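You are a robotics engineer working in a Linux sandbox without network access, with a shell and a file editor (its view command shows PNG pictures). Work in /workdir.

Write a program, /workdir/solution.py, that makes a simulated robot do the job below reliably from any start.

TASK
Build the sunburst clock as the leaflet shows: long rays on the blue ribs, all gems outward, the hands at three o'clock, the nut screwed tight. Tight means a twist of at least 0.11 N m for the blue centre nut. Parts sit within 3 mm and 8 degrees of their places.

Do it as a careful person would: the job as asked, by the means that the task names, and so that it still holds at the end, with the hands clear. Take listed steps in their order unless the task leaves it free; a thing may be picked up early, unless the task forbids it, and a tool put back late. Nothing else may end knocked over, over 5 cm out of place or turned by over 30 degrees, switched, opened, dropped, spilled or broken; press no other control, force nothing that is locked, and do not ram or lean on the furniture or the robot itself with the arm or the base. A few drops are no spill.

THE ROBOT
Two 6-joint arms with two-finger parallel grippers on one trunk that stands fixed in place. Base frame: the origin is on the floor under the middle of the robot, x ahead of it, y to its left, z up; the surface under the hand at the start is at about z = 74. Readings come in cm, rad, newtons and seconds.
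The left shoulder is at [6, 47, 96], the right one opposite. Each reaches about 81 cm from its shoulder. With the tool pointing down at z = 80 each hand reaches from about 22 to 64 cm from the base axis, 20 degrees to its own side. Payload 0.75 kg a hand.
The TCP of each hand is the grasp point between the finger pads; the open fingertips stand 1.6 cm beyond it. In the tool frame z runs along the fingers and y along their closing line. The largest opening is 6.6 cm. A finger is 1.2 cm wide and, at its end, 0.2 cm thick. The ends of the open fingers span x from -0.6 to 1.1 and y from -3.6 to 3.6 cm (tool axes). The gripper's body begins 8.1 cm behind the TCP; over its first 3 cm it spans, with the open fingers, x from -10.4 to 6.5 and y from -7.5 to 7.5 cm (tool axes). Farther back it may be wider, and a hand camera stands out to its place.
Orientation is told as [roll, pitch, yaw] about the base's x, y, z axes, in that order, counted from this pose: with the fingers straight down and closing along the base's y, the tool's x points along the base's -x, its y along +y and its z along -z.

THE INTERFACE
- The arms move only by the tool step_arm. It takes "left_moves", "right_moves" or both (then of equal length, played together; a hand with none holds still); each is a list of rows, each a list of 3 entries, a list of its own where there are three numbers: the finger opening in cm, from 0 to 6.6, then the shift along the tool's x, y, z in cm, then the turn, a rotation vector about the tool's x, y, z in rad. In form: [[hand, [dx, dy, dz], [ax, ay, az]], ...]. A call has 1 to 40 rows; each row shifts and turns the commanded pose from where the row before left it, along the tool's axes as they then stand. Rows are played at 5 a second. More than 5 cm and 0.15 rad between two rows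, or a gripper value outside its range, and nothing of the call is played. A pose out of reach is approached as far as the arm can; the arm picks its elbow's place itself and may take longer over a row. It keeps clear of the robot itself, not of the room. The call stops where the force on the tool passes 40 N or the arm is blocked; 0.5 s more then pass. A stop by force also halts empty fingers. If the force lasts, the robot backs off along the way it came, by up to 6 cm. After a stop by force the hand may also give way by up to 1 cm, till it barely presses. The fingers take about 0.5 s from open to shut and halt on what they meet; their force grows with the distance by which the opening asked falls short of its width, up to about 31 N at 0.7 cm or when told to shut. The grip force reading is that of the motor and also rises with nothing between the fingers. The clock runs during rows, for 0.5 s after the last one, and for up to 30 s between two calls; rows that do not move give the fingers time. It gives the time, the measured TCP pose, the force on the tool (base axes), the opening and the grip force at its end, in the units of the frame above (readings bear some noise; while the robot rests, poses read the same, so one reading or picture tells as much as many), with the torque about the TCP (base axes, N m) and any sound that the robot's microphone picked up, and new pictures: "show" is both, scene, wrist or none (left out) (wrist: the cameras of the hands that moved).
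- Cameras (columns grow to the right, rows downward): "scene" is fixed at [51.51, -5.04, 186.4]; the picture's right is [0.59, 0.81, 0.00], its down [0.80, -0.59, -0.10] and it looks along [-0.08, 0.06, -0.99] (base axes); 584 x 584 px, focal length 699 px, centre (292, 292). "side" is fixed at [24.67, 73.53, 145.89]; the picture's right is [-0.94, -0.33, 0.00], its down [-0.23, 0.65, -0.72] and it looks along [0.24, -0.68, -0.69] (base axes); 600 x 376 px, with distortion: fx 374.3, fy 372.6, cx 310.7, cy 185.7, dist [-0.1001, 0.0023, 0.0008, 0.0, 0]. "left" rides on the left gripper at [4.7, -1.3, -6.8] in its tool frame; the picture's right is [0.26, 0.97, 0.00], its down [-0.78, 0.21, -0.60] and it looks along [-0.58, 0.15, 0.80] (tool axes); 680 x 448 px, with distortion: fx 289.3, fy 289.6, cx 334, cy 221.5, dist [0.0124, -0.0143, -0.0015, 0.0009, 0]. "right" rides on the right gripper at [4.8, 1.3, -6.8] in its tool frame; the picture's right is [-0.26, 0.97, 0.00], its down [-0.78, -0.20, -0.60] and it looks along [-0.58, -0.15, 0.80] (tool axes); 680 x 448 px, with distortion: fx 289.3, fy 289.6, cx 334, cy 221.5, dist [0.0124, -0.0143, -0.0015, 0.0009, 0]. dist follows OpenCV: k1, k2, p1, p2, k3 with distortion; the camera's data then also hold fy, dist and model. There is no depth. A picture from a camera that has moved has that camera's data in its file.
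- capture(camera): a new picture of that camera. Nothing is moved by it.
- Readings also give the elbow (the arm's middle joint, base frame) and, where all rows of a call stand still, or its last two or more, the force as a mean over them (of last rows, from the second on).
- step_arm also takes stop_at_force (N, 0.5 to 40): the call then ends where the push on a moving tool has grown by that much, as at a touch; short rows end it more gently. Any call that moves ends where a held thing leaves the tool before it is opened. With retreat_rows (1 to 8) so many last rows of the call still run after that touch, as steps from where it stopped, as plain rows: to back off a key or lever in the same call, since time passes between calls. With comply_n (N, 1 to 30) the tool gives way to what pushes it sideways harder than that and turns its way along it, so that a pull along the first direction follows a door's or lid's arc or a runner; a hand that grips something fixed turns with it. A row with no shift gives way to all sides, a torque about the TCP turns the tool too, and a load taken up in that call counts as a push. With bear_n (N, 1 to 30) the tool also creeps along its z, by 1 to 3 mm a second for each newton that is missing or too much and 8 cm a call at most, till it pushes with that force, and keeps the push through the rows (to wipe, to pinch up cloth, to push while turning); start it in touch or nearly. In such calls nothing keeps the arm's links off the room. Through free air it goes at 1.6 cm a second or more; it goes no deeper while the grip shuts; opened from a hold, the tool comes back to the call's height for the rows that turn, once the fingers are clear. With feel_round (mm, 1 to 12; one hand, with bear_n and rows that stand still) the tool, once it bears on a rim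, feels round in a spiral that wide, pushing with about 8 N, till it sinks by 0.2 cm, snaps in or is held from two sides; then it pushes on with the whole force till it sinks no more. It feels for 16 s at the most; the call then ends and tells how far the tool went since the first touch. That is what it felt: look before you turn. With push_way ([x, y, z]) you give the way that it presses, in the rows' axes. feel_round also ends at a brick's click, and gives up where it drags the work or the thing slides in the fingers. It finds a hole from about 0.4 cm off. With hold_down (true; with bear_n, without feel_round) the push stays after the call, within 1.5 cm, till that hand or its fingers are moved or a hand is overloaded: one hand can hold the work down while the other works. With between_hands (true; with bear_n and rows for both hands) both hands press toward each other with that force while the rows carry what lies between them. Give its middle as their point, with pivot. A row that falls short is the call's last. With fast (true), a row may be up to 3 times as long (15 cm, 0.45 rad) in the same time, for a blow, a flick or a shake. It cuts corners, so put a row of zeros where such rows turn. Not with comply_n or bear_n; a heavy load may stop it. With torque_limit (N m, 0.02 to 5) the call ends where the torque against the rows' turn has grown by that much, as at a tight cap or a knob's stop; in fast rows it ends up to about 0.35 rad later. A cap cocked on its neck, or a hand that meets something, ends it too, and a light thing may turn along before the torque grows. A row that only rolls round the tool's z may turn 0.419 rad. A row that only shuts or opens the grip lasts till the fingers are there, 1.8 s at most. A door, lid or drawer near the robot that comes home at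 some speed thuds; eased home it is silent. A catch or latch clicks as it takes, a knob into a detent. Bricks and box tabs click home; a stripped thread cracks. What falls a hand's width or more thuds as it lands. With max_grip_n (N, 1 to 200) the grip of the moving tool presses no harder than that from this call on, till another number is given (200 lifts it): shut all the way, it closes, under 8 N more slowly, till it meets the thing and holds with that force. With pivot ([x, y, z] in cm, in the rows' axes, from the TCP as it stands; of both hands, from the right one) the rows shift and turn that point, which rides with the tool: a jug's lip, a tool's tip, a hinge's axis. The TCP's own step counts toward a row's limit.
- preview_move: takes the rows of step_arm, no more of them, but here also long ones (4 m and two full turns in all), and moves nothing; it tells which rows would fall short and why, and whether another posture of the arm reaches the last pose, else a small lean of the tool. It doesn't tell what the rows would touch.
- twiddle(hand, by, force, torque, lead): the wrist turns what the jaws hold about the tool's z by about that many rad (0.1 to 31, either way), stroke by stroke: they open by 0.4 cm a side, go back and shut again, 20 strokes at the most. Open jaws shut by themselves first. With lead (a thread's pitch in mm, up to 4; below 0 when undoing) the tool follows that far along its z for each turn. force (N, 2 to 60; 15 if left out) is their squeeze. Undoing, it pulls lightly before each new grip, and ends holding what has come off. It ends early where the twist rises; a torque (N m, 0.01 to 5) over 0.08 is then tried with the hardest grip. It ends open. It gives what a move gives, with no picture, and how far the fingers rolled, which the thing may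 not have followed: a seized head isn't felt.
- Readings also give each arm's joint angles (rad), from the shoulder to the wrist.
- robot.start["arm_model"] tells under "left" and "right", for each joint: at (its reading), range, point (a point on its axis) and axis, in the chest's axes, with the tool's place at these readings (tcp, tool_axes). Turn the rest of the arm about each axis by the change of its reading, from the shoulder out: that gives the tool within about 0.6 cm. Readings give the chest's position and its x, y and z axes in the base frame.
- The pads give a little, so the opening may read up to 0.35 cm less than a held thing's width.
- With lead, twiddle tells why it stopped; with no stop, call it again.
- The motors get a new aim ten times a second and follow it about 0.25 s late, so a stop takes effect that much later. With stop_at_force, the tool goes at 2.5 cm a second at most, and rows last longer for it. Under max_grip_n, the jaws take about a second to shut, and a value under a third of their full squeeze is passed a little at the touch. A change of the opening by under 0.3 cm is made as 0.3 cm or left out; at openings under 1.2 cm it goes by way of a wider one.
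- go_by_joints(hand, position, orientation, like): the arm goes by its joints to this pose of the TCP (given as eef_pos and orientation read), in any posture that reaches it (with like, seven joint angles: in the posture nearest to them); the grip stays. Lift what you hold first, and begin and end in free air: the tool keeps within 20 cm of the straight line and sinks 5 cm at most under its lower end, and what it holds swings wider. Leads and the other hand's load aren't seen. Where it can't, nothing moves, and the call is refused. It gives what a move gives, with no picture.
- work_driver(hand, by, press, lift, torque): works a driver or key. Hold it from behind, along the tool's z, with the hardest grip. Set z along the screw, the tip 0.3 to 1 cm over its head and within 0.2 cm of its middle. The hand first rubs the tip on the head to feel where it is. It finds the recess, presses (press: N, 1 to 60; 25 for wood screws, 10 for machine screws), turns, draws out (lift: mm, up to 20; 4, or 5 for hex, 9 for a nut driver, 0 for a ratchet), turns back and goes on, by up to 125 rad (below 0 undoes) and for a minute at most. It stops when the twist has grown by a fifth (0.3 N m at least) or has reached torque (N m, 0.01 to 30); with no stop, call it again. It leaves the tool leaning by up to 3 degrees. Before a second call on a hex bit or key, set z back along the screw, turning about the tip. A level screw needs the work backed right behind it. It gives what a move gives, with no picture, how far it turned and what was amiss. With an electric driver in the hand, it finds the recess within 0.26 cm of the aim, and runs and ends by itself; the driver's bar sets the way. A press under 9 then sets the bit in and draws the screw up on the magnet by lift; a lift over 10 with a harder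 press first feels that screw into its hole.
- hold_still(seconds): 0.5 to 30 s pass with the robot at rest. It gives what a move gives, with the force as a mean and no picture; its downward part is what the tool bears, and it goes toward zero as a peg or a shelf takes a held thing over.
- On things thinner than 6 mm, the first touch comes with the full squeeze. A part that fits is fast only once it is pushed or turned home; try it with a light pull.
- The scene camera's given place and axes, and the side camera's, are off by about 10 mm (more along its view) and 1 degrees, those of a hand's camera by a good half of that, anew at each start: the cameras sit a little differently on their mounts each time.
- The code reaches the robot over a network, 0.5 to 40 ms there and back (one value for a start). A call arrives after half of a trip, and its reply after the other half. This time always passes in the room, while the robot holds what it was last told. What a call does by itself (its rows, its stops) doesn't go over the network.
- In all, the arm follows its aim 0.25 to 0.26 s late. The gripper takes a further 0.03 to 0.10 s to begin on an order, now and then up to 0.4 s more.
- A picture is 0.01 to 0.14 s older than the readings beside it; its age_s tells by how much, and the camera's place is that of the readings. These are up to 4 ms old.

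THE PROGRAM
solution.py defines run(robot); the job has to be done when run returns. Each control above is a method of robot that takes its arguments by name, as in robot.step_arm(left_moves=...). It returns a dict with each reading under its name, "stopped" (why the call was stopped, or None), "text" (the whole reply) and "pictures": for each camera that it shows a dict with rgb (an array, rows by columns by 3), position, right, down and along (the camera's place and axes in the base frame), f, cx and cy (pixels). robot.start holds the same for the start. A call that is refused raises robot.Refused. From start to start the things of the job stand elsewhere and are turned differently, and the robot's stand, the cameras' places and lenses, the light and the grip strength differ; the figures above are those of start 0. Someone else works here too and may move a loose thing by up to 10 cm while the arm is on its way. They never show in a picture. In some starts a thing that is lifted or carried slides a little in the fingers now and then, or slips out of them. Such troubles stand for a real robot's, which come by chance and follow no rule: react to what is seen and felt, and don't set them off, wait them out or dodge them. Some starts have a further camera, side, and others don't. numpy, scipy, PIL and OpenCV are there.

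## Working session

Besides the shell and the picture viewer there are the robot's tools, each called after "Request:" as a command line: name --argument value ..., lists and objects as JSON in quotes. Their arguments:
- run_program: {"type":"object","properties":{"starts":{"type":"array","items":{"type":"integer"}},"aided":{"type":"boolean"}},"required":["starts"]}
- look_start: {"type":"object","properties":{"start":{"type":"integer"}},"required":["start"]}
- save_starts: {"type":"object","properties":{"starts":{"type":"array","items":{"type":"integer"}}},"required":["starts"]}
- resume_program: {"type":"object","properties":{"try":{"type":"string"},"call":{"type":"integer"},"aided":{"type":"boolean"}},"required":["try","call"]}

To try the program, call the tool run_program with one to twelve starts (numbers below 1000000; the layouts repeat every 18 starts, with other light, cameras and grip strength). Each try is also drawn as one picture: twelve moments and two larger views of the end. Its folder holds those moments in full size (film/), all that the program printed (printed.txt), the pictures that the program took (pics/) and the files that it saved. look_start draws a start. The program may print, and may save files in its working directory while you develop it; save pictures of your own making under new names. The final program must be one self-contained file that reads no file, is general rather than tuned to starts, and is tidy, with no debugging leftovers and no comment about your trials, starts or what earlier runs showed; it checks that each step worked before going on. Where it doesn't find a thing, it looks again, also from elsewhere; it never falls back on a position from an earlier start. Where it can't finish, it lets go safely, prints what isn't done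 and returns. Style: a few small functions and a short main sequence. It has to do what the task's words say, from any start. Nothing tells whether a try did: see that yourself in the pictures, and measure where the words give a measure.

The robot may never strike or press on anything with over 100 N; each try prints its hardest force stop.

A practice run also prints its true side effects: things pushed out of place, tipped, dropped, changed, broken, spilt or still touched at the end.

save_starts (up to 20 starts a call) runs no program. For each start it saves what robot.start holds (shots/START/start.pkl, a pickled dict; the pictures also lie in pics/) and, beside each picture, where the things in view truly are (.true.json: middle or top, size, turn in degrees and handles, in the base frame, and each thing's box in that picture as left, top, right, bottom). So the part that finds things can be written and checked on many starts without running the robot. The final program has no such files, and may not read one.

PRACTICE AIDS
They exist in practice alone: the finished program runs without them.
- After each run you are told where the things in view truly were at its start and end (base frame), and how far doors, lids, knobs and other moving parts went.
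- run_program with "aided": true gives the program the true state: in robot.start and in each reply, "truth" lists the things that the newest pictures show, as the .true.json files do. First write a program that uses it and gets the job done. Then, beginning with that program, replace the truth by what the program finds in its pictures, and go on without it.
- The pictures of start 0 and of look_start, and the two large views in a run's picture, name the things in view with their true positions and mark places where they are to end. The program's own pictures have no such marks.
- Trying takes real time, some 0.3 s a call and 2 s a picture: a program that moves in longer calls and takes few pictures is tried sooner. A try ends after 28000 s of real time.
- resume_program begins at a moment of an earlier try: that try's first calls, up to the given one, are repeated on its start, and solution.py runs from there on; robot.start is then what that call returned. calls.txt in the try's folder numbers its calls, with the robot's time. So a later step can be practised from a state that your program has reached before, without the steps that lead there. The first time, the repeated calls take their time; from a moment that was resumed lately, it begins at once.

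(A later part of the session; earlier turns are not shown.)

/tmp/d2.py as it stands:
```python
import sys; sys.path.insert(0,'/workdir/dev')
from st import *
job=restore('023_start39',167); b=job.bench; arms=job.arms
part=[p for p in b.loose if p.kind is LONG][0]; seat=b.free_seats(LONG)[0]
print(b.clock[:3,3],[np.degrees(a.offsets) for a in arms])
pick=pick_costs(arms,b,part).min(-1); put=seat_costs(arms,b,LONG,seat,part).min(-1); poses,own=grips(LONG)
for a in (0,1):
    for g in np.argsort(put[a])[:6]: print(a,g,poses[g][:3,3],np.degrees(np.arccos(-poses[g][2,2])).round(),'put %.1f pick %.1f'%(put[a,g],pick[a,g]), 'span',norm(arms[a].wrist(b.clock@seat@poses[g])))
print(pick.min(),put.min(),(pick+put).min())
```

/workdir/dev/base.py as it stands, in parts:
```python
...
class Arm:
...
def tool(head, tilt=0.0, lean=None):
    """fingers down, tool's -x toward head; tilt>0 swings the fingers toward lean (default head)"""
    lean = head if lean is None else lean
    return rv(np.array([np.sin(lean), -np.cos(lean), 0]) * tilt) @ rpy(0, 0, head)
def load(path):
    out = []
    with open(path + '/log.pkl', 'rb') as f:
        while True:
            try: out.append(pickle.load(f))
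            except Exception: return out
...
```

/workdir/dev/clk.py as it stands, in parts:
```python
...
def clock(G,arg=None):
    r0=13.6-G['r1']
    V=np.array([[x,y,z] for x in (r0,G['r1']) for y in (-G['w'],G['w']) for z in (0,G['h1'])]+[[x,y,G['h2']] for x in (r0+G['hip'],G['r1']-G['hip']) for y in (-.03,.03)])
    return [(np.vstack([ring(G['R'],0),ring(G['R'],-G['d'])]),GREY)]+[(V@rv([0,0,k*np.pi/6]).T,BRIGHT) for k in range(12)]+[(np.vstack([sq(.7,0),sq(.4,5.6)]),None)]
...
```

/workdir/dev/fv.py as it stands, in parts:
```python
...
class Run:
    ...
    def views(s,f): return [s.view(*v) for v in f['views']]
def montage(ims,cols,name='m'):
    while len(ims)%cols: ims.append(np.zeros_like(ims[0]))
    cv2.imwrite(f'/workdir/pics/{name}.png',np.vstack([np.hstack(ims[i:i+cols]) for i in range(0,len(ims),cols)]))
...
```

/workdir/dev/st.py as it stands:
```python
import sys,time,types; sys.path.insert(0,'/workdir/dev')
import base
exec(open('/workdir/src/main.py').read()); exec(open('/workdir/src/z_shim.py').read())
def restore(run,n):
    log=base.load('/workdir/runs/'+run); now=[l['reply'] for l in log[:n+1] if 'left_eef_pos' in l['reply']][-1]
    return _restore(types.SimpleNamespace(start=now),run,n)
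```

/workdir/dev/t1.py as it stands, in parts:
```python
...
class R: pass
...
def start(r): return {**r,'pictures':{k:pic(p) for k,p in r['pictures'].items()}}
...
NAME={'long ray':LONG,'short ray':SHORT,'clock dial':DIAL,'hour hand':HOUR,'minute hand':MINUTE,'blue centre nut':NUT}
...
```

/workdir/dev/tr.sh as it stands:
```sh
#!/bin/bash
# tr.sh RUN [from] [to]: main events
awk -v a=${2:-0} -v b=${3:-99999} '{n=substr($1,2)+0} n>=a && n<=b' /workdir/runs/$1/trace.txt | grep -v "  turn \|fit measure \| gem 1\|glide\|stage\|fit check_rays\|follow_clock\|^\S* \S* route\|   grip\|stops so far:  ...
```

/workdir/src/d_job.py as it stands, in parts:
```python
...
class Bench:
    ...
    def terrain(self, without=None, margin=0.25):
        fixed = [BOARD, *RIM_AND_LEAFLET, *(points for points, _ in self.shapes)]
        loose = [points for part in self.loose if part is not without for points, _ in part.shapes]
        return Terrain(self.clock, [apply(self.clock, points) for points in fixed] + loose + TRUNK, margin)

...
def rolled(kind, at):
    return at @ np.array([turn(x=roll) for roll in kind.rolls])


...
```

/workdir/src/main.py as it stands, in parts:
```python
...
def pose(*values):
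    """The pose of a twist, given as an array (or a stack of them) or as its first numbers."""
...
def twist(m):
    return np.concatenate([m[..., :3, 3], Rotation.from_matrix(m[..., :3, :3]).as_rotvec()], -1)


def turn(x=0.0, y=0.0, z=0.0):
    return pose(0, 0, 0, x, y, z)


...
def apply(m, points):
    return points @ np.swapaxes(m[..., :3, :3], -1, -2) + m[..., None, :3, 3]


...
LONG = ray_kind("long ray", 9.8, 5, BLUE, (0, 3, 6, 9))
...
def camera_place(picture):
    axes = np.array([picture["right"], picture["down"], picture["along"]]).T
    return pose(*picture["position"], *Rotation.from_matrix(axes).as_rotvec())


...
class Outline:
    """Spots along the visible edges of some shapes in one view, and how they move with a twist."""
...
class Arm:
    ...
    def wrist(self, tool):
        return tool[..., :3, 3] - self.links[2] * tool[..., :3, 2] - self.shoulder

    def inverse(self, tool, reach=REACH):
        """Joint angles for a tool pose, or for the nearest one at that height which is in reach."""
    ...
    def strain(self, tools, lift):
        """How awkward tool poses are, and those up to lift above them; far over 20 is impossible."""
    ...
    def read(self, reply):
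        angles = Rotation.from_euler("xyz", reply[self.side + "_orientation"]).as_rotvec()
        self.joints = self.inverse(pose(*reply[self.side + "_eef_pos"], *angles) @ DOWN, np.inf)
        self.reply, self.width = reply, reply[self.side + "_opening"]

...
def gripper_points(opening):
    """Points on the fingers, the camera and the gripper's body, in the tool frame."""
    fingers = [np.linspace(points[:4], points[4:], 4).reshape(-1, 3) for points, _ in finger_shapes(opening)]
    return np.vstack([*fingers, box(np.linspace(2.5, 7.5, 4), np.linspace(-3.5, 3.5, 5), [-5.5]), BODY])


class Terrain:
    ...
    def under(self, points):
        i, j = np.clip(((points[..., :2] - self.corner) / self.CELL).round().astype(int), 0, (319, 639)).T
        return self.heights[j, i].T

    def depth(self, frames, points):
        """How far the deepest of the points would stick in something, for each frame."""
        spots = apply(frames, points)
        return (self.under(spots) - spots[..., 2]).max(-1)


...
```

View /workdir/pics/m.png

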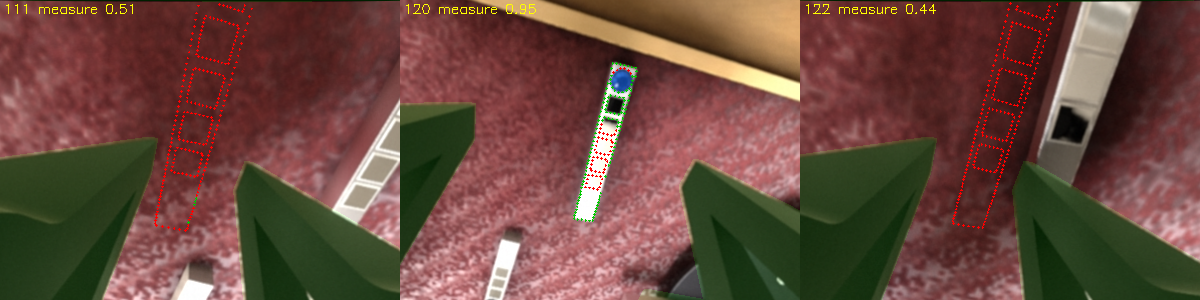

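```bash
cd /workdir/dev; cat > /tmp/d3.py <<'E'
import sys; sys.path.insert(0,'/workdir/dev')
from t1 import *
np.set_printoptions(precision=2, suppress=True, linewidth=200)
for run in sys.argv[1:]:
    L=base.load('/workdir/runs/'+run); rb=R(); rb.start=start(L[0]['reply']); arms={s:Arm(rb,s) for s in ('left','right')}; D=[]
    for l in L[1:]:
        r=l['reply']
        if l['call']=='capture':
            c=l['kw']['camera']
            if c in arms:
                a=arms[c]; p=r['pictures'][c]; d=twist(inv(a.tool@a.mount)@camera_place(p)); D.append((norm(d[:3]),l['n'],d,p.get('age_s'),list(r.keys())[:3]))
        else:
            for a in arms.values(): a.read(r)
    print(run,np.quantile([d[0] for d in D],[.5,.9,.99,1]))
    for d in sorted(D,key=lambda d:-d[0])[:3]: print('  ',d[1],d[2][:3],np.degrees(d[2][3:]),d[3],d[4])
E
python3 /tmp/d3.py 023_start39 023_start43 023_start49 023_start51; python3 - <<'E'
import sys; sys.path.insert(0,'/workdir/dev')
import base,numpy as np
L=base.load('/workdir/runs/023_start39')
for n in (108,119,121): r=L[n]['reply']; print(n,len(L[n]['kw']['left_moves']),r['time'],r['left_eef_pos'],r['left_orientation'],r['left_joint angles'],r['left_wrist_force'])
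print(L[120]['reply'].keys(), {k:v for k,v in L[120]['reply']['pictures']['left'].items() if k!='png'})
print([t for t in L[120]['reply']['truth'] if t['name']=='long ray'])
E
```

```text
023_start39 [0.17 0.27 0.3  0.3 ]
   37 [0.21 0.19 0.11] [0.   0.09 0.18] 0.047 ['stopped', 'text', 'taken']
   5 [0.21 0.17 0.14] [0.07 0.14 0.17] 0.028 ['stopped', 'text', 'taken']
   157 [0.21 0.17 0.1 ] [0.04 0.13 0.2 ] 0.048 ['stopped', 'text', 'taken']
023_start43 [0.08 0.21 0.28 0.3 ]
   76 [-0.06 -0.22 -0.19] [-0.04 -0.1  -0.12] 0.04 ['stopped', 'text', 'taken']
   64 [-0.09 -0.21 -0.18] [-0.09 -0.09 -0.08] 0.045 ['stopped', 'text', 'taken']
   51 [-0.08 -0.2  -0.16] [-0.05 -0.14 -0.07] 0.035 ['stopped', 'text', 'taken']
023_start49 [0.09 0.21 0.27 0.28]
   74 [-0.28  0.01  0.06] [-0.15 -0.14 -0.14] 0.022 ['stopped', 'text', 'taken']
   319 [-0.23  0.12  0.1 ] [-0.17 -0.1  -0.12] 0.026 ['stopped', 'text', 'taken']
   66 [-0.25  0.02  0.04] [-0.17 -0.19 -0.12] 0.049 ['stopped', 'text', 'taken']
023_start51 [0.07 0.13 0.26 0.27]
   85 [-0.23  0.12  0.08] [-0.12  0.15  0.04] 0.046 ['stopped', 'text', 'taken']
   286 [-0.24  0.08  0.04] [-0.12  0.08  0.08] 0.041 ['stopped', 'text', 'taken']
   83 [-0.21  0.13  0.07] [-0.13  0.11  0.13] 0.025 ['stopped', 'text', 'taken']
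108 35 257.2 [60.9, 26.42, 85.5] [-0.037, -0.026, 3.124] [0.368, 1.094, 0.0, 0.445, -0.026, 1.639, -2.794] [0.7, 0.2, 2.2]
119 35 286.8 [60.33, 19.9, 84.22] [-0.052, 0.068, 3.119] [0.489, 1.192, 0.0, 0.291, -0.077, 1.62, -2.681] [6.9, -3.7, -2.0]
121 9 291.9 [55.72, 18.62, 78.08] [-0.063, 0.068, 3.14] [0.55, 0.984, 0.0, 0.913, -0.096, 1.218, -2.56] [-9.7, 6.3, 2.4]
dict_keys(['stopped', 'text', 'taken', 'truth', 'pictures']) {'position': array([64.59, 20.57, 91.41]), 'right': array([ 0.2354, -0.9714, -0.0319]), 'down': array([-0.8192, -0.2159,  0.5314]), 'along': array([-0.523 , -0.099 , -0.8465]), 'f': 289.3, 'cx': 334.0, 'cy': 221.5, 'fy': 289.6, 'dist': array([ 0.0124, -0.0143, -0.0015,  0.0009,  0.    ]), 'model': 'radial', 'age_s': 0.055, 'n': (120, 'left')}
[{'name': 'long ray', 'centre': [39.5, -1.6, 77.9], 'size': [1.3, 9.8, 1.5], 'yaw': 90.0, 'tilt': 0, 'foot_top_z': [77.1, 78.6]}, {'name': 'long ray', 'centre': [48.5, 7.6, 77.9], 'size': [1.3, 9.8, 1.5], 'yaw': 1.0, 'tilt': 0, 'foot_top_z': [77.1, 78.6]}, {'name': 'long ray', 'centre': [59.0, 17.1, 75.8], 'size': [1.3, 9.8, 1.5], 'yaw': -89.0, 'tilt': 0, 'foot_top_z': [75.0, 76.5]}, {'name': 'long ray', 'centre': [48.6, -10.6, 77.9], 'size': [1.3, 9.8, 1.5], 'yaw': 180.0, 'tilt': 0, 'foot_top_z': [77.1, 78.6]}]
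```

```bash
cd /workdir/dev; cat > /tmp/d4.py <<'E'
import sys; sys.path.insert(0,'/workdir/dev')
from fv import *
np.set_printoptions(precision=2, suppress=True, linewidth=200)
r=Run('023_start39'); ims=[]
for n in (120,155):
    f=max([f for f in r.fits if f['n']==n and f['by']=='measure'],key=lambda f:f['score']); v=r.views(f)[-1]
    print(n,twist(f['pose']),v.place[:3,3],f['views'][-1][0])
    im=np.clip(v.image[...,2::-1],0,255).astype(np.uint8).copy()
    for t in r.log[n]['reply']['truth']:
        k=NAME[t['name']]; m=pose(t['centre'][0]+1.0,t['centre'][1],75-k.bottom+t['foot_top_z'][0]-75,0,0,np.radians(t['yaw']+90))
        for s in Outline(v,k.shapes,m,4).spots: cv2.circle(im,tuple(np.clip(s,-999,999).round().astype(int).tolist()),1,(0,255,0),-1)
    ims.append(im)
montage(ims,2)
E
python3 /tmp/d4.py; grep "^\[120 " ../runs/023_start39/trace.txt | grep measure | cut -c1-170
```

```text
120 [58.65 18.13 74.18  0.08 -0.01  0.03] [64.69 20.72 90.9 ] (120, 'left')
155 [60.23 16.94 75.53  0.    0.    0.12] [64.55 21.64 92.5 ] (155, 'left')
[120 287s]       fit measure long ray 1 sup 0.72 sc 213 at [58.84 18.26 75.41] moved [-0.01 -0.12 -0.18  0.23  0.15  1.86]
[120 287s]       fit measure long ray 1 sup 0.95 sc 252 at [58.65 18.13 74.18] moved [-0.21 -0.25 -1.4   4.56 -0.56  1.66]
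[120 287s]       fit measure long ray 1 sup 0.62 sc 172 at [58.76 18.27 75.51] moved [ 0.1   0.1  -0.08 -0.   -0.01  1.92]
[120 287s]       fit measure long ray 1 sup 0.87 sc 180 at [58.72 18.26 74.69] moved [ 0.13  0.11 -0.89 -9.95  3.39  2.33]
[120 287s]       fit measure long ray 1 sup 0.72 sc 209 at [58.84 18.28 75.4 ] moved [ 0.18 -0.09 -0.19  0.21  0.14  1.61]
[120 287s]       fit measure long ray 1 sup 0.96 sc 252 at [58.66 18.16 74.22] moved [ 0.   -0.22 -1.43  5.75 -0.85  1.77]
[120 287s]       fit measure long ray 1 sup 0.60 sc 170 at [58.75 18.27 75.48] moved [-0.09  0.1  -0.1  -0.17 -0.06  1.98]
[120 287s]       fit measure long ray 1 sup 0.88 sc 184 at [58.73 18.22 74.65] moved [-0.07  0.16 -1.   -6.62  3.63  2.54]
[120 287s]       fit measure short ray 1 sup 0.41 sc 177 at [62.44 18.39 75.5 ] moved [-0.01  0.02 -0.09 -0.02 -0.18  1.58]
[120 287s]       fit measure short ray 1 sup 0.51 sc 179 at [62.17 18.37 74.7 ] moved [-0.29 -0.01 -0.88  9.36 10.79 -1.68]
[120 287s]       fit measure short ray 1 sup 0.41 sc 151 at [62.32 18.39 75.49] moved [ 0.13 -0.02 -0.1  -0.17  0.02  1.77]
[120 287s]       fit measure short ray 1 sup 0.48 sc 163 at [62.25 18.36 74.85] moved [ 0.21  0.01 -0.73 -8.32  5.38  2.6 ]
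[120 287s]       fit measure short ray 1 sup 0.67 sc 182 at [60.04 18.31 75.36] moved [ 0.19 -0.07 -0.23  0.01  0.04  1.45]
[120 287s]       fit measure short ray 1 sup 0.93 sc 231 at [59.8  18.3  74.72] moved [-0.06 -0.08 -0.93  8.4  10.47 -0.53]
[120 287s]       fit measure short ray 1 sup 0.64 sc 140 at [60.   18.34 75.51] moved [-0.15  0.04 -0.08 -0.11 -0.02  1.46]
[120 287s]       fit measure short ray 1 sup 0.81 sc 156 at [59.86 18.32 74.98] moved [-0.01  0.05 -0.67 -8.77 -6.19  0.32]
```

View /workdir/pics/m.png

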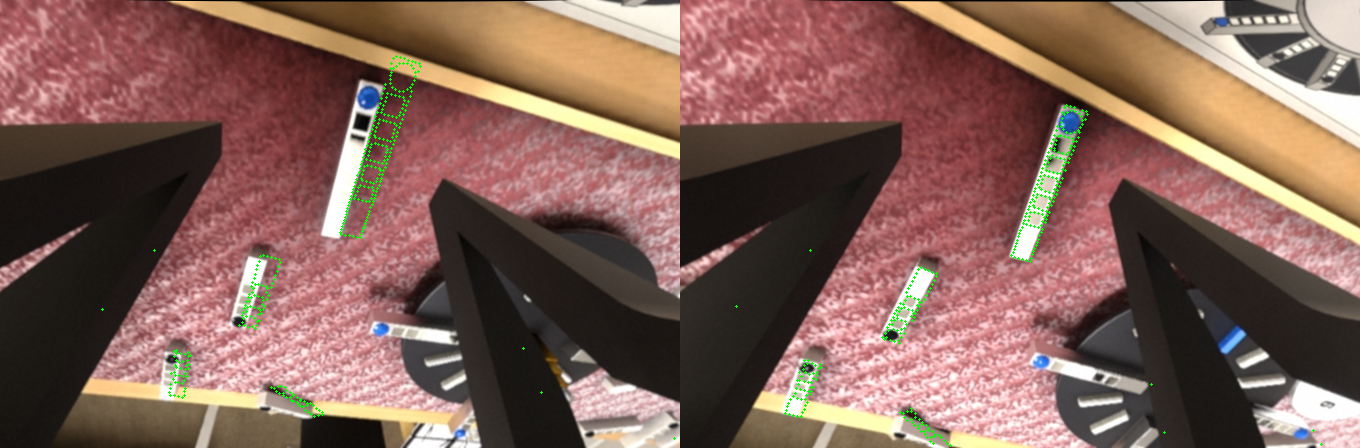

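```bash
cd /workdir/dev; cat > /tmp/d5.py <<'E'
import sys; sys.path.insert(0,'/workdir/dev')
from t1 import *
np.set_printoptions(precision=3, suppress=True, linewidth=200)
L=base.load('/workdir/runs/023_start39'); rb=R(); rb.start=start(L[0]['reply']); a=Arm(rb,'left')
for n in (119,154):
    print(n,L[n]['reply']['time'],L[n+1]['reply']['taken'],L[n]['reply']['text'][-300:])
    print(np.array([[o,*d,*w] for o,d,w in L[n]['kw']['left_moves']])[-9:])
    a.read(L[n]['reply']); print(a.joints, twist(inv(a.tool@a.mount)@camera_place(L[n+1]['reply']['pictures']['left'])), (a.tool@a.mount)[:3,3],L[n+1]['reply']['pictures']['left']['position'])
E
python3 /tmp/d5.py
```

```text
119 286.8  ning: 2.3
right_grip_force: 0.1
right_joint angles: [-0.993, -0.342, 0.0, 1.984, -0.01, 1.552, -1.007]
right_elbow: [3.6, -43.31, 126.3]
left joints allow a turn about the tool's z of: [0.349, -5.585]
chest position: [-0.0, 0.01, 96.02]
chest axes: [[1.0, 0.0, 0.0], [0.0, 1.0, 0.0], [0.0, 0.0, 1.0]]
[[ 6.6    0.     0.     0.     0.    -0.    -0.   ]
 [ 6.6    0.72   0.645  3.333  0.     0.     0.002]
 [ 6.6    0.72   0.645  3.333  0.     0.     0.002]
 [ 6.6    0.72   0.645  3.333  0.     0.     0.002]
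 [ 6.6    0.72   0.644  3.333  0.     0.     0.002]
 [ 6.6    0.721  0.644  3.333  0.     0.     0.002]
 [ 6.6    0.721  0.644  3.333  0.     0.     0.002]
 [ 6.6    0.     0.     0.    -0.     0.     0.   ]
 [ 6.6    0.     0.     0.    -0.     0.     0.   ]]
[-0.488  1.382  0.11   0.077  1.612  2.679] [0.218 0.139 0.084 0.001 0.002 0.003] [64.696 20.821 91.414] [64.59 20.57 91.41]
154 390.3  ng: 6.58
right_grip_force: 0.1
right_joint angles: [-0.986, -0.34, 0.0, 1.976, -0.012, 1.562, -0.998]
right_elbow: [3.6, -43.32, 126.31]
left joints allow a turn about the tool's z of: [0.524, -5.411]
chest position: [-0.0, 0.01, 96.02]
chest axes: [[1.0, 0.0, 0.0], [0.0, 1.0, 0.0], [0.0, 0.0, 1.0]]
[[ 6.6  0.   0.   0.   0.   0.  -0. ]]
[-0.501  1.23   0.383  0.159  1.406  2.476] [ 0.168  0.149  0.072 -0.001  0.003  0.002] [64.456 21.81  93.122] [64.37 21.59 93.12]
```

```bash
cd /workdir/dev; cat > /tmp/d6.py <<'E'
import sys; sys.path.insert(0,'/workdir/dev')
from t1 import *
np.set_printoptions(precision=2, suppress=True, linewidth=200)
run=sys.argv[1]
L=base.load('/workdir/runs/'+run); rb=R(); rb.start=start(L[0]['reply']); arms={s:Arm(rb,s) for s in ('left','right')}
def fkm(side,ang):
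    m=rb.start['arm_model'][side]; T=np.eye(4)
    for at,p,ax,q in zip(m['at'],m['point'],m['axis'],ang):
        T=T@pose(*p)@turn(*(np.array(ax)*(q-at)))@pose(*-np.array(p))
    T0=np.eye(4); T0[:3,3]=m['tcp']; T0[:3,:3]=np.array(m['tool_axes']).T
    return pose(*rb.start['chest position'])@T@T0
print({k:v for k,v in rb.start['arm_model']['left'].items()})
mount={s:inv(fkm(s,rb.start[s+'_joint angles']))@camera_place(rb.start['pictures'][s]) for s in arms}
for l in L[1:]:
    r=l['reply']
    if l['call']=='capture':
        c=l['kw']['camera']
        if c in arms and 100<l['n']<175:
            a=arms[c]; p=r['pictures'][c]; F=fkm(c,last[c+'_joint angles'])
            print(l['n'],c,np.array(last[c+'_joint angles'])[[0,1,3]],a.joints[:3],'eef-fk',(a.tool-F)[:3,3],np.degrees(twist(a.tool@inv(F))[3:]),'cam-fk',(camera_place(p)-F@mount[c])[:3,3],np.degrees(twist(camera_place(p)@inv(F@mount[c]))[3:]))
    else:
        last=r
        for a in arms.values(): a.read(r)
E
python3 /tmp/d6.py 023_start39
```

```text
{'at': [0.39741, -0.14015, 0.0, 1.92388, 0.0014, 1.37253, 0.39497], 'range': [[-3.05433, 3.05433], [-1.81514, 1.22173], [0.0, 0.0], [0.03491, 3.10669], [-3.05433, 3.05433], [-1.8326, 2.19911], [-3.05433, 3.05433]], 'point': [[6.0, 47.0, -4.8], [6.0, 47.0, 0.0], [6.0, 47.0, 0.0], [7.57, 46.34, 30.54], [25.6, 38.77, 26.31], [34.61, 34.99, 24.2], [34.46, 35.03, 13.73]], 'axis': [[0.0, 0.0, -1.0], [0.3871, 0.922, 0.0], [0.0, 0.0, 0.0], [0.3871, 0.922, 0.0], [-0.9012, 0.3784, 0.2113], [0.3868, 0.9222, -0.0014], [0.014, -0.0044, 0.9999]], 'slides': [False, False, False, False, False, False, False], 'tcp': [34.34, 35.08, 4.23], 'tool_axes': [[-0.9999, 0.0014, 0.0132], [0.0014, 1.0, 0.0044], [-0.0132, 0.0044, -0.9999]]}
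106 right [0.58 0.72 1.29] [0.58 0.92 1.1 ] eef-fk [ 0.01 -0.02  0.  ] [-0.   -0.03 -0.16] cam-fk [ 0.09 -0.    0.06] [-0.05 -0.01  0.01]
109 left [0.37 1.09 0.45] [-0.37  1.29  0.25] eef-fk [ 0.01  0.04 -0.  ] [ 0.01 -0.01  0.02] cam-fk [-0.12 -0.18  0.03] [-0.11  0.04 -0.06]
111 left [0.44 0.99 0.88] [-0.44  1.18  0.68] eef-fk [ 0.03 -0.04  0.02] [-0.06 -0.03 -0.05] cam-fk [-0.14 -0.26  0.06] [-0.12 -0.04 -0.14]
120 left [0.49 1.19 0.29] [-0.49  1.38  0.11] eef-fk [ 0.02  0.08 -0.1 ] [0.03 0.   0.09] cam-fk [-0.11 -0.17 -0.07] [-0.04  0.03 -0.03]
122 left [0.55 0.98 0.91] [-0.55  1.18  0.72] eef-fk [-0.02  0.02 -0.1 ] [0.05 0.13 0.02] cam-fk [-0.14 -0.21 -0.08] [-0.04  0.13 -0.09]
128 left [0.8  0.28 1.97] [-0.8   0.48  1.77] eef-fk [-0.01  0.   -0.05] [0.09 0.02 0.07] cam-fk [-0.02 -0.26 -0.  ] [-0.04  0.04 -0.03]
130 left [0.95 0.32 1.87] [-0.95  0.52  1.67] eef-fk [-0.03 -0.   -0.01] [-0.05  0.02  0.04] cam-fk [-0.08  0.02  0.02] [-0.05  0.05 -0.04]
135 right [ 0.23 -0.18  2.25] [0.23 0.02 2.06] eef-fk [-0.03 -0.06 -0.02] [-0.09 -0.01 -0.11] cam-fk [-0.04 -0.03  0.02] [-0.05 -0.01  0.03]
137 right [0.7  0.05 1.99] [0.7  0.24 1.8 ] eef-fk [-0.02  0.01  0.01] [ 0.07 -0.08  0.12] cam-fk [-0.06 -0.    0.05] [ 0.01 -0.07  0.14]
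139 right [0.97 0.41 1.46] [0.97 0.61 1.27] eef-fk [-0.01 -0.01  0.01] [-0.    0.03 -0.08] cam-fk [-0.02 -0.01  0.06] [-0.02 -0.05  0.07]
142 left [1.   0.5  1.31] [-1.    0.69  1.12] eef-fk [-0.03 -0.03 -0.1 ] [0.07 0.03 0.05] cam-fk [-0.01 -0.05  0.02] [-0.    0.01 -0.1 ]
144 left [0.74 0.11 1.89] [-0.75  0.3   1.7 ] eef-fk [ 0.01 -0.04  0.02] [ 0.06 -0.05 -0.01] cam-fk [ 0.03 -0.03  0.08] [-0.01 -0.07 -0.11]
146 left [ 0.31 -0.14  2.19] [-0.31  0.06  1.99] eef-fk [ 0.02 -0.03 -0.01] [-0.06 -0.11  0.05] cam-fk [ 0.05 -0.02  0.08] [-0.11 -0.12 -0.08]
148 left [0.81 0.7  1.06] [-0.81  0.9   0.87] eef-fk [ 0.    0.01 -0.06] [0.02 0.03 0.01] cam-fk [-0.16 -0.19 -0.02] [-0.06  0.02 -0.05]
150 left [0.85 0.76 0.95] [-0.85  0.95  0.75] eef-fk [ 0.1   0.03 -0.02] [-0.03 -0.16  0.05] cam-fk [ 0.15 -0.09  0.04] [-0.11 -0.14 -0.03]
152 left [0.9  0.7  1.07] [-0.9   0.9   0.88] eef-fk [ 0.02  0.01 -0.06] [-0.02  0.02 -0.01] cam-fk [-0.13 -0.05 -0.08] [-0.01 -0.02 -0.08]
155 left [0.5  1.03 0.58] [-0.5   1.23  0.38] eef-fk [ 0.01  0.01 -0.06] [ 0.03 -0.02 -0.03] cam-fk [-0.1  -0.22 -0.03] [-0.11  0.04 -0.07]
157 left [0.52 0.94 0.78] [-0.52  1.13  0.58] eef-fk [ 0.05  0.03 -0.01] [ 0.01 -0.07  0.06] cam-fk [-0.1  -0.25  0.01] [-0.08 -0.07 -0.08]
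159 left [0.59 1.01 0.85] [-0.59  1.2   0.66] eef-fk [-0.07 -0.05 -0.08] [-0.08  0.05 -0.13] cam-fk [-0.17 -0.31 -0.08] [-0.1   0.09 -0.16]
169 left [0.79 0.66 1.28] [-0.79  0.86  1.08] eef-fk [ 0.05  0.01 -0.03] [0.04 0.07 0.02] cam-fk [-0.16 -0.02  0.03] [ 0.01  0.02 -0.08]
171 left [0.81 0.67 1.51] [-0.81  0.86  1.31] eef-fk [ 0.05  0.02 -0.05] [ 0.04 -0.06 -0.03] cam-fk [-0.15 -0.02 -0.  ] [ 0.01 -0.01 -0.1 ]
```

```bash
cd /workdir/dev; cat >> /tmp/d2.py <<'E'
a=arms[1]; T=b.terrain(part); pts=gripper_points(LONG.width+1.3)
for g in (53,10,64,51,8,49,6):
    tools=rolled(LONG,b.clock@seat)@poses[g]
    print(g,'tilt',np.degrees(np.arccos(-poses[g][2,2])).round(),'head',poses[g][0,0].round(1),'span',norm(a.wrist(tools),axis=1),'strain',a.strain(tools,2.6),'depth',T.depth(tools,pts),'q',(a.inverse(tools)-a.offsets)[:,4:].ravel())
    sp=apply(tools[1],pts); i=(T.under(sp)-sp[:,2]).argmax(); print('    ',pts[i],sp[i])
E
python3 /tmp/d2.py | tail -14; grep adjust ../runs/023_start*/trace.txt | cut -c1-260 | awk 'NR%2==0'
```

```text
53 tilt 33.0 head 0.8 span [59.5  58.15 60.89] strain [ 12.17   3.9  288.43] depth [1.29 1.44 1.16] q [ 1.07 -2.07  0.9  -2.01  1.21 -2.12]
     [-0.16  1.47  1.6 ] [55.97 -3.04 77.17]
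10 tilt 33.0 head -0.8 span [59.86 58.48 61.26] strain [ 85.86   4.07 365.94] depth [1.3  1.44 1.17] q [1.1  1.04 0.92 1.11 1.21 1.01]
     [ 0.83 -1.47  1.6 ] [55.96 -3.04 77.16]
64 tilt 33.0 head 0.8 span [60.15 58.8  61.51] strain [140.83   4.23 414.21] depth [1.   1.15 0.87] q [ 1.12 -2.12  0.93 -2.05  1.2  -2.14]
     [-0.16  1.47  1.6 ] [56.97 -3.05 77.17]
51 tilt 26.0 head 0.9 span [60.96 59.53 62.4 ] strain [312.82  27.39 601.56] depth [1.3  1.44 1.16] q [ 1.2  -2.19  1.06 -2.18  1.28 -2.2 ]
     [-0.16  1.47  1.6 ] [55.9  -3.04 77.17]
8 tilt 26.0 head -0.9 span [61.35 59.92 62.81] strain [394.68 106.84 685.84] depth [1.3  1.44 1.17] q [1.2  0.94 1.1  0.94 1.28 0.93]
     [ 0.83 -1.47  1.6 ] [55.89 -3.04 77.16]
49 tilt 19.0 head 0.9 span [62.57 61.11 64.05] strain [643.02 350.72 938.73] depth [1.3  1.44 1.16] q [ 1.28 -2.27  1.2  -2.28  1.36 -2.26]
     [-0.16  1.47  1.6 ] [55.84 -3.04 77.17]
6 tilt 19.0 head -0.9 span [63.   61.54 64.49] strain [ 731.27  437.91 1028.07] depth [1.3  1.44 1.17] q [1.29 0.87 1.21 0.85 1.36 0.87]
     [ 0.83 -1.47  1.6 ] [55.83 -3.04 77.16]
../runs/023_start37/trace.txt:[32 66s] adjust [ 48.31 -11.51  77.14   0.     0.    -0.02] (array([ 0.92, -0.18,  0.23, -2.06,  0.66,  5.76]), array([ 4.63, -1.76, -7.02])) (array([-0.33, -0.04,  0.1 ,  0.32,  0.69, -1.55]), array([ 5.34,  1.71, -6.34]))
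../runs/023_start39/trace.txt:[32 67s] adjust [49.55 -1.45 77.11  0.    0.   -0.14] (array([ 0.85, -0.02,  0.02, -1.72, -2.22, -0.3 ]), array([ 4.12, -0.96, -6.31])) (array([-1.06,  0.06, -0.25,  2.02, -1.77, -0.02]), array([ 4.89,  1.91, -6.64]))
../runs/023_start43/trace.txt:[32 66s] adjust [43.1  -6.56 77.12  0.    0.   -0.59] (array([-0.71,  0.21,  0.08,  1.81,  0.21,  7.09]), array([ 5.11, -1.36, -6.93])) (array([ 0.04, -0.07,  0.04, -0.37,  1.41, -3.32]), array([ 4.63,  1.67, -6.78]))
../runs/023_start49/trace.txt:[32 67s] adjust [43.2  -6.6  77.3   0.    0.    0.03] (array([ 0.11, -0.08, -0.2 , -0.46,  1.16,  1.65]), array([ 5.31, -1.48, -7.85])) (array([ 0.52,  0.09, -0.23, -2.05,  1.42,  2.68]), array([ 4.37,  1.28, -6.2 ]))
../runs/023_start50/trace.txt:[32 66s] adjust [ 53.79 -11.34  77.2    0.     0.     0.21] (array([-0.19, -0.03, -0.31,  0.58, -0.03, -0.39]), array([ 4.54, -0.71, -7.29])) (array([-0.25,  0.08, -0.2 ,  0.8 , -0.62, -2.92]), array([ 4.77,  1.13, -6.77]))
../runs/023_start51/trace.txt:[32 66s] adjust [ 43.3  -16.47  77.15   0.     0.    -0.72] (array([-2.05,  0.6 , -0.53,  5.07, -0.57, -4.4 ]), array([ 3.92, -0.29, -6.11])) (array([-1.15, -0.07, -0.  ,  2.38,  1.42,  1.79]), array([ 5.26,  1.09, -7.36]))
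```

```bash
cd /workdir; grep "^\S* \S* parts" runs/023_start39/trace.txt | sed 's/short ray/s/g;s/long ray/L/g' | cut -c1-330; echo; dev/tr.sh 023_start49 295 472 | grep -v "fit look_at\|fit follow\|measure_built" | sed 's/short ray/s/g;s/long ray/L/g' | cut -c1-200 | head -60
```

```text
[32 67s] parts 0 built nut(50.1,30.3,15) dial(54.8,-20.4,90) minute hand(48.1,-38.7,0) hour hand(62.6,-35.2,-105) L(59.6,32.6,-165) L(55.8,42.8,-140) L(61.1,17.1,-35) L(59.8,23.3,0) s(33.1,16.1,55) s(35.8,-36.2,-15) s(35.3,-24.4,110) s(43.3,35.8,125) s(48.6,21.8,175) s(44.6,-20.9,-65) s(37.1,27.6,-5) s(35.1,-31.2,-5)
[118 277s] parts 3 built nut(49.9,30.2,15) dial(54.9,-20.5,90) minute hand(48.1,-38.8,0) hour hand(62.6,-35.3,-105) L(59.9,17.0,0) s(43.4,35.7,125) s(32.9,16.2,50) s(35.9,-36.3,-10) s(35.4,-24.3,110) s(37.1,27.5,-5) s(48.6,21.7,175) s(35.1,-31.0,-10) s(44.4,-21.0,-65)
[126 303s] parts 3 built nut(49.9,30.2,15) dial(54.9,-20.5,90) minute hand(48.1,-38.8,0) hour hand(62.6,-35.3,-105) L(33.6,17.0,-125) s(43.4,35.7,125) s(35.9,-36.3,-10) s(35.4,-24.3,110) s(37.1,27.5,-5) s(48.6,21.7,175) s(35.1,-31.0,-10) s(44.4,-21.0,-65) s(59.1,16.5,10)
[146 354s] parts 3 built nut(50.1,30.7,15) minute hand(48.1,-38.5,0) dial(54.9,-20.5,90) hour hand(62.4,-35.3,-105) s(44.4,-21.0,-65) s(59.1,16.7,5) L(62.1,17.2,10) s(48.6,22.0,175) s(43.1,36.2,120) s(58.4,48.5,25) s(61.6,50.0,25) s(50.1,31.2,-125) s(58.6,-2.8,170)

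[300 681s]    lower 0.08 span 57.1
[303 685s]       fit fit_next s 1 sup 0.94 sc 417 at [39.36  0.24 78.06] moved [ 0.01  0.03  0.17  0.21 -2.   -0.34]
[303 685s] BUILT s 9 1.5
[303 685s] NEXT s
[305 688s]    located s [34.19 23.4  75.79  0.03  0.09 -0.92] tilt 0
[307 692s]    located s [34.17 23.4  75.8   0.08 -0.02 -1.09] tilt 0
[316 713s]    lower 0.24 span 56.8
[319 716s]       fit fit_next s 1 sup 0.84 sc 143 at [36.53 -2.61 77.88] moved [-0.02  0.02 -0.01  0.24  0.35 -0.47]
[319 716s] BUILT s 10 1.5
[319 716s] NEXT s
[321 723s]    located s [34.21 18.38 75.76  0.03  0.16 -1.92] tilt 0
[323 726s]    located s [34.21 18.38 75.75  0.1   0.06 -1.93] tilt 0
[332 744s]    lower -0.01 span 59.1
[335 746s]       fit fit_next s 1 sup 1.00 sc 304 at [47.12  0.2  77.84] moved [-0.06  0.14 -0.05 -0.41 -0.6   0.02]
[335 746s] BUILT s 11 1.5
[335 746s] NEXT s
[338 758s]    located s [ 26.46 -40.46  74.8    0.07   0.21 -90.17] tilt 0
[340 763s]    located s [ 26.42 -40.49  74.72   0.01   0.21 -90.12] tilt 0
[342 766s] !! step_arm stopped in row 2 (right hand): the force on the tool passed its limit at 57 N (the readings are from after the stop); the comma
[342 766s]    rebase [ 0.01 -0.23  1.06  0.55 -0.12  0.16]
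[342 766s] MISHAP stopped in row 2 (right hand): the force on the tool passed its limit at 57 N (the readings are from after the stop); the commanded 
[346 774s] parts 11 built nut(41.8,20.4,15) dial(50.6,-29.8,-170) minute hand(41.8,-43.3,0) hour hand(47.3,-48.8,30) s(26.6,-40.3,-90)
[346 774s] NEXT s
[348 780s]    located s [ 26.45 -40.45  74.76  -0.04   0.16 -90.24] tilt 0
[350 789s]    located s [ 26.42 -40.49  74.66  -0.13  -0.46 -90.27] tilt 0
[352 792s] !! step_arm stopped in row 2 (right hand): the force on the tool passed its limit at 46 N (the readings are from after the stop); the comma
[352 792s]    rebase [-0.02  0.6   0.87 -1.03  0.26 -0.73]
[352 792s] MISHAP stopped in row 2 (right hand): the force on the tool passed its limit at 46 N (the readings are from after the stop); the commanded 
[356 800s] parts 11 built nut(41.8,20.4,15) dial(50.6,-29.8,-170) minute hand(41.8,-43.3,0) hour hand(47.3,-48.8,30) s(26.6,-40.3,-90)
[356 800s] NEXT s
[358 806s]    located s [ 26.44 -40.45  74.75  -0.     0.01 -90.27] tilt 0
[360 810s]    located s [ 26.43 -40.47  74.71  -0.04  -0.01 -90.09] tilt 0
[362 813s] !! step_arm stopped in row 2 (right hand): the force on the tool passed its limit at 42 N (the readings are from after the stop); the comma
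[362 813s]    rebase [-0.13 -0.52  0.87  1.15 -0.35  0.27]
[362 813s] MISHAP stopped in row 2 (right hand): the force on the tool passed its limit at 42 N (the readings are from after the stop); the commanded 
[377 841s] parts 11 built nut(42.1,20.7,15) dial(50.3,-29.8,-165) hour hand(47.1,-49.1,30) minute hand(41.6,-43.6,0) s(47.8,41.9,-175)
[383 865s] NEXT s
[385 875s] MISHAP the s is not where it was
[389 883s] parts 11 built nut(41.8,20.4,15) dial(50.6,-29.8,-170) minute hand(41.8,-43.3,0) hour hand(47.3,-48.8,30) s(26.6,-40.3,-90)
[389 883s] NEXT s
[391 890s]    located s [ 26.39 -40.63  74.81  -0.03  -0.03 -90.08] tilt 0
[393 895s]    located s [ 26.44 -40.49  74.62   0.33   0.11 -90.12] tilt 0
[395 898s] !! step_arm stopped in row 2 (right hand): the force on the tool passed its limit at 57 N (the readings are from after the stop); the comma
[395 898s]    rebase [ 0.27  0.43  1.56 -1.47  0.2  -1.08]
[395 898s] MISHAP stopped in row 2 (right hand): the force on the tool passed its limit at 57 N (the readings are from after the stop); the commanded 
[399 906s] parts 11 built nut(41.8,20.4,15) dial(50.6,-29.8,-170) minute hand(41.8,-43.3,0) hour hand(47.3,-48.8,30) s(26.6,-40.3,-90)
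[399 906s] NEXT s
[401 912s]    located s [ 26.44 -40.49  74.75  -0.01   0.08 -90.34] tilt 0
[403 921s]    located s [ 26.42 -40.5   74.69  -0.54  -0.26 -90.32] tilt 1
[405 924s] !! step_arm stopped in row 2 (right hand): the force on the tool passed its limit at 59 N (the readings are from after the stop); the comma
[405 924s]    rebase [-0.18  0.44  0.83 -0.72  0.22 -0.93]
[405 924s] MISHAP stopped in row 2 (right hand): the force on the tool passed its limit at 59 N (the readings are from after the stop); the commanded 
[409 932s] parts 11 built nut(41.8,20.4,15) dial(50.6,-29.8,-170) minute hand(41.8,-43.3,0) hour hand(47.3,-48.8,30) s(26.6,-40.3,-90)
[409 932s] NEXT s
[411 939s]    located s [ 26.44 -40.48  74.75  -0.02  -0.09 -90.12] tilt 0
[413 943s]    located s [ 26.43 -40.49  74.74  -0.13  -0.1  -90.18] tilt 0
[415 946s] !! step_arm stopped in row 2 (right hand): the force on the tool passed its limit at 48 N (the readings are from after the stop); the comma
[415 946s]    rebase [ 0.02 -0.28  0.8   0.54 -0.36  0.93]
[415 946s] MISHAP stopped in row 2 (right hand): the force on the tool passed its limit at 48 N (the readings are from after the stop); the commanded 
[430 974s] parts 11 built nut(42.1,20.7,15) dial(50.3,-29.8,-165) hour hand(47.1,-49.1,30) minute hand(41.6,-43.6,0) s(52.1,43.2,25)
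```

```bash
cd /workdir/dev; python3 fv.py 3 1 440 400 023_start49 338 340 413; grep "^\[3\(3[89]\|4[0-3]\) " ../runs/023_start49/trace.txt | grep -v " gem\|measure" | cut -c1-220; cd ..; dev/tr.sh 023_start51 340 460 | grep -v "fit look_at\|fit follow\|measure_built" | sed 's/short ray/s/g;s/long ray/L/g' | cut -c1-200 | head -50
```

```text
[338 758s]    located short ray [ 26.46 -40.46  74.8    0.07   0.21 -90.17] tilt 0
[338 758s] route short ray [ 26.46 -40.46  74.8 ] right grip [-1.17  0.    1.22] tilt 0 to [-6.8  -3.92] None
[339 763s] !! step_arm None ['stops so far: 1, the hardest at 50 N']
[340 763s]    located short ray [ 26.42 -40.49  74.72   0.01   0.21 -90.12] tilt 0
[341 764s] !! step_arm None ['stops so far: 1, the hardest at 50 N']
[341 764s]       glide right [ 26.43 -39.32  76.64] err mm [0.16 0.12 0.01] deg [-0.15  0.05  0.1 ] lag [ 1.82 -0.13  3.66] F [0.2, -0.9, 9.4]
[342 766s]    rebase [ 0.01 -0.23  1.06  0.55 -0.12  0.16]
[343 767s] !! step_arm None ['stops so far: 2, the hardest at 57 N']
[343 767s]    grip 3.64 3.63 [ 26.4  -39.33  76.67]
[341 746s]       fit fit_next s 1 sup 0.99 sc 302 at [ 39.24 -23.17  77.7 ] moved [ 0.05 -0.13 -0.03 -0.5   0.03 -0.75]
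[341 746s] BUILT s 12 1.5
[347 759s] NEXT dial
[350 774s]    located dial [ 50.53 -36.99  75.07  -0.33  -0.15 -98.53] tilt 0
[352 777s]    located dial [ 50.57 -36.98  75.1   -0.3   -0.22 -98.51] tilt 0
[365 807s]    lower 0.06 span 48.9
[368 810s]       fit fit_next dial 1 sup 0.81 sc 269 at [ 43.34 -16.41  78.43] moved [ 0.02 -0.    0.09  0.03 -0.93 -0.46]
[368 810s] BUILT dial 13 1.5
[368 810s] NEXT hour hand
[370 817s] MISHAP the hour hand is not where it was
[374 827s] parts 13 built nut(41.3,19.2,15) minute hand(41.3,-53.6,0) hour hand(51.8,-59.6,-30)
[374 827s] NEXT hour hand
[376 835s] MISHAP the hour hand is not where it was
[380 846s] parts 13 built nut(41.3,19.2,15) minute hand(41.3,-53.6,0) hour hand(30.3,-16.3,-20)
[380 846s] NEXT hour hand
[382 853s] MISHAP the hour hand is not where it was
[397 881s] parts 13 built nut(41.6,19.2,25) minute hand(41.6,-53.6,0) hour hand(52.3,-11.8,-135)
[397 881s] NEXT hour hand
[400 895s] MISHAP the hour hand is not where it was
[404 903s] parts 13 built nut(41.3,19.2,15) minute hand(41.3,-53.6,0) hour hand(30.3,-16.3,-20)
[404 903s] NEXT hour hand
[406 911s] MISHAP the hour hand is not where it was
[410 921s] parts 13 built nut(41.3,19.2,15) minute hand(41.3,-53.6,0) hour hand(30.3,-16.3,-20)
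[410 921s] NEXT hour hand
[412 929s] MISHAP the hour hand is not where it was
[416 939s] parts 13 built nut(41.3,19.2,15) minute hand(41.3,-53.6,0) hour hand(30.3,-16.3,-20)
[416 939s] NEXT hour hand
[418 947s] MISHAP the hour hand is not where it was
[433 975s] parts 13 built nut(41.6,19.2,15) minute hand(41.6,-53.6,0) hour hand(52.3,-11.8,-135)
[433 975s] NEXT hour hand
[436 988s] MISHAP the hour hand is not where it was
[440 997s] parts 13 built nut(41.3,19.2,15) minute hand(41.3,-53.6,0) hour hand(30.3,-16.3,-20)
[440 997s] NEXT hour hand
[442 1005s] MISHAP the hour hand is not where it was
[446 1015s] parts 13 built nut(41.3,19.2,15) minute hand(41.3,-53.6,0) hour hand(30.3,-16.3,-20)
[446 1015s] NEXT hour hand
[448 1023s] MISHAP the hour hand is not where it was
[452 1033s] parts 13 built nut(41.3,19.2,15) minute hand(41.3,-53.6,0) hour hand(30.3,-16.3,-20)
[452 1033s] NEXT hour hand
[454 1041s] MISHAP the hour hand is not where it was
[454 1041s] STUCK a step fails again and again
```

View /workdir/pics/m.png

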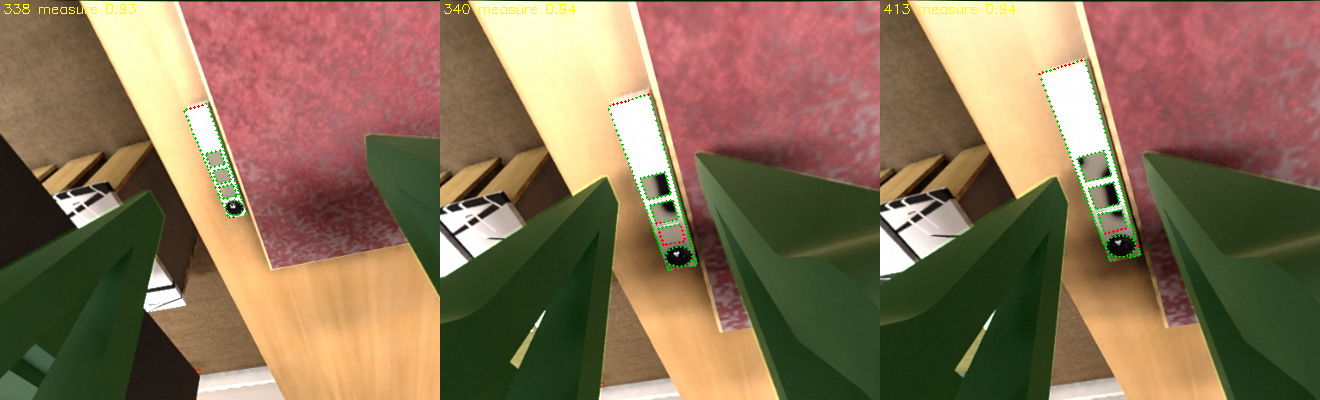

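```bash
cd /workdir/dev; grep -n "stopped in" ../runs/023_start49/trace.txt | head -2 | cut -c1-200; n=$(grep "stopped in" ../runs/023_start49/trace.txt | head -1 | sed 's/^\[\([0-9]*\).*/\1/'); ./tr.sh 023_start49 $((n-6)) $((n+14)) | cut -c1-170;  grep "^\[37[06] " ../runs/023_start51/trace.txt | cut -c1-170; python3 fv.py 2 2 300 220 023_start51 370 376
```

```text
756:[283 646s] !! step_arm stopped in row 2 (right hand): the force on the tool passed its limit at 50 N (the readings are from after the stop); the commanded pose is now the measured one ['stops so f
758:[283 646s] MISHAP stopped in row 2 (right hand): the force on the tool passed its limit at 50 N (the readings are from after the stop); the commanded pose is now the measured one
[277 628s]       fit fit_next short ray 1 sup 1.00 sc 307 at [50.03 -2.75 77.93] moved [-0.05 -0.03  0.05  0.17  0.61  0.44]
[277 628s] BUILT short ray 8 1.5
[277 628s] NEXT short ray
[279 634s]    located short ray [ 26.45 -40.44  74.78   0.17  -0.01 -90.26] tilt 0
[281 642s]    located short ray [ 26.45 -40.51  74.72  -0.18  -0.51 -90.11] tilt 0
[283 646s] !! step_arm stopped in row 2 (right hand): the force on the tool passed its limit at 50 N (the readings are from after the stop); the comma
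[283 646s]    rebase [ 0.17 -0.23  0.81 -0.1   0.88 -0.62]
[283 646s] MISHAP stopped in row 2 (right hand): the force on the tool passed its limit at 50 N (the readings are from after the stop); the commanded 
[287 654s] parts 8 built nut(42.0,20.6,15) dial(50.5,-29.9,-170) minute hand(41.8,-43.4,0) hour hand(47.3,-48.9,30) short ray(26.5,-40.4,-90) short ra
[287 654s] NEXT short ray
[289 661s]    located short ray [33.62 31.37 75.83 -0.16 -0.07 64.89] tilt 0
[291 664s]    located short ray [33.63 31.3  75.78 -0.01 -0.14 64.99] tilt 0
[296 672s]       fit look_at_held held 1 sup 0.68 sc 430 at [39.67 -1.34 80.58] moved [ 0.09 -0.02 -0.09  0.16  0.7  -1.03]
[296 672s]       fit look_at_held held 1 sup 0.69 sc 431 at [39.66 -1.35 80.6 ] moved [ 0.08 -0.03 -0.1   0.18  0.42 -0.92]
[370 817s]       fit measure hour hand 1 sup 0.26 sc 49 at [ 53.3  -60.49  74.06] moved [ 0.3  -0.05  0.01  0.13  0.    0.2 ]
[370 817s]       fit measure hour hand 1 sup 0.25 sc 53 at [ 53.15 -60.42  73.58] moved [ 0.15  0.01 -0.42 -1.14  3.19  1.62]
[370 817s] MISHAP the hour hand is not where it was
[376 835s]       fit measure hour hand 1 sup 0.26 sc 46 at [ 53.46 -60.53  74.04] moved [-0.16  0.05 -0.01  0.08  0.07  0.72]
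[376 835s]       fit measure hour hand 1 sup 0.24 sc 48 at [ 53.76 -60.72  74.79] moved [ 0.14 -0.15 -0.21  1.51 -1.23  1.88]
[376 835s] MISHAP the hour hand is not where it was
```

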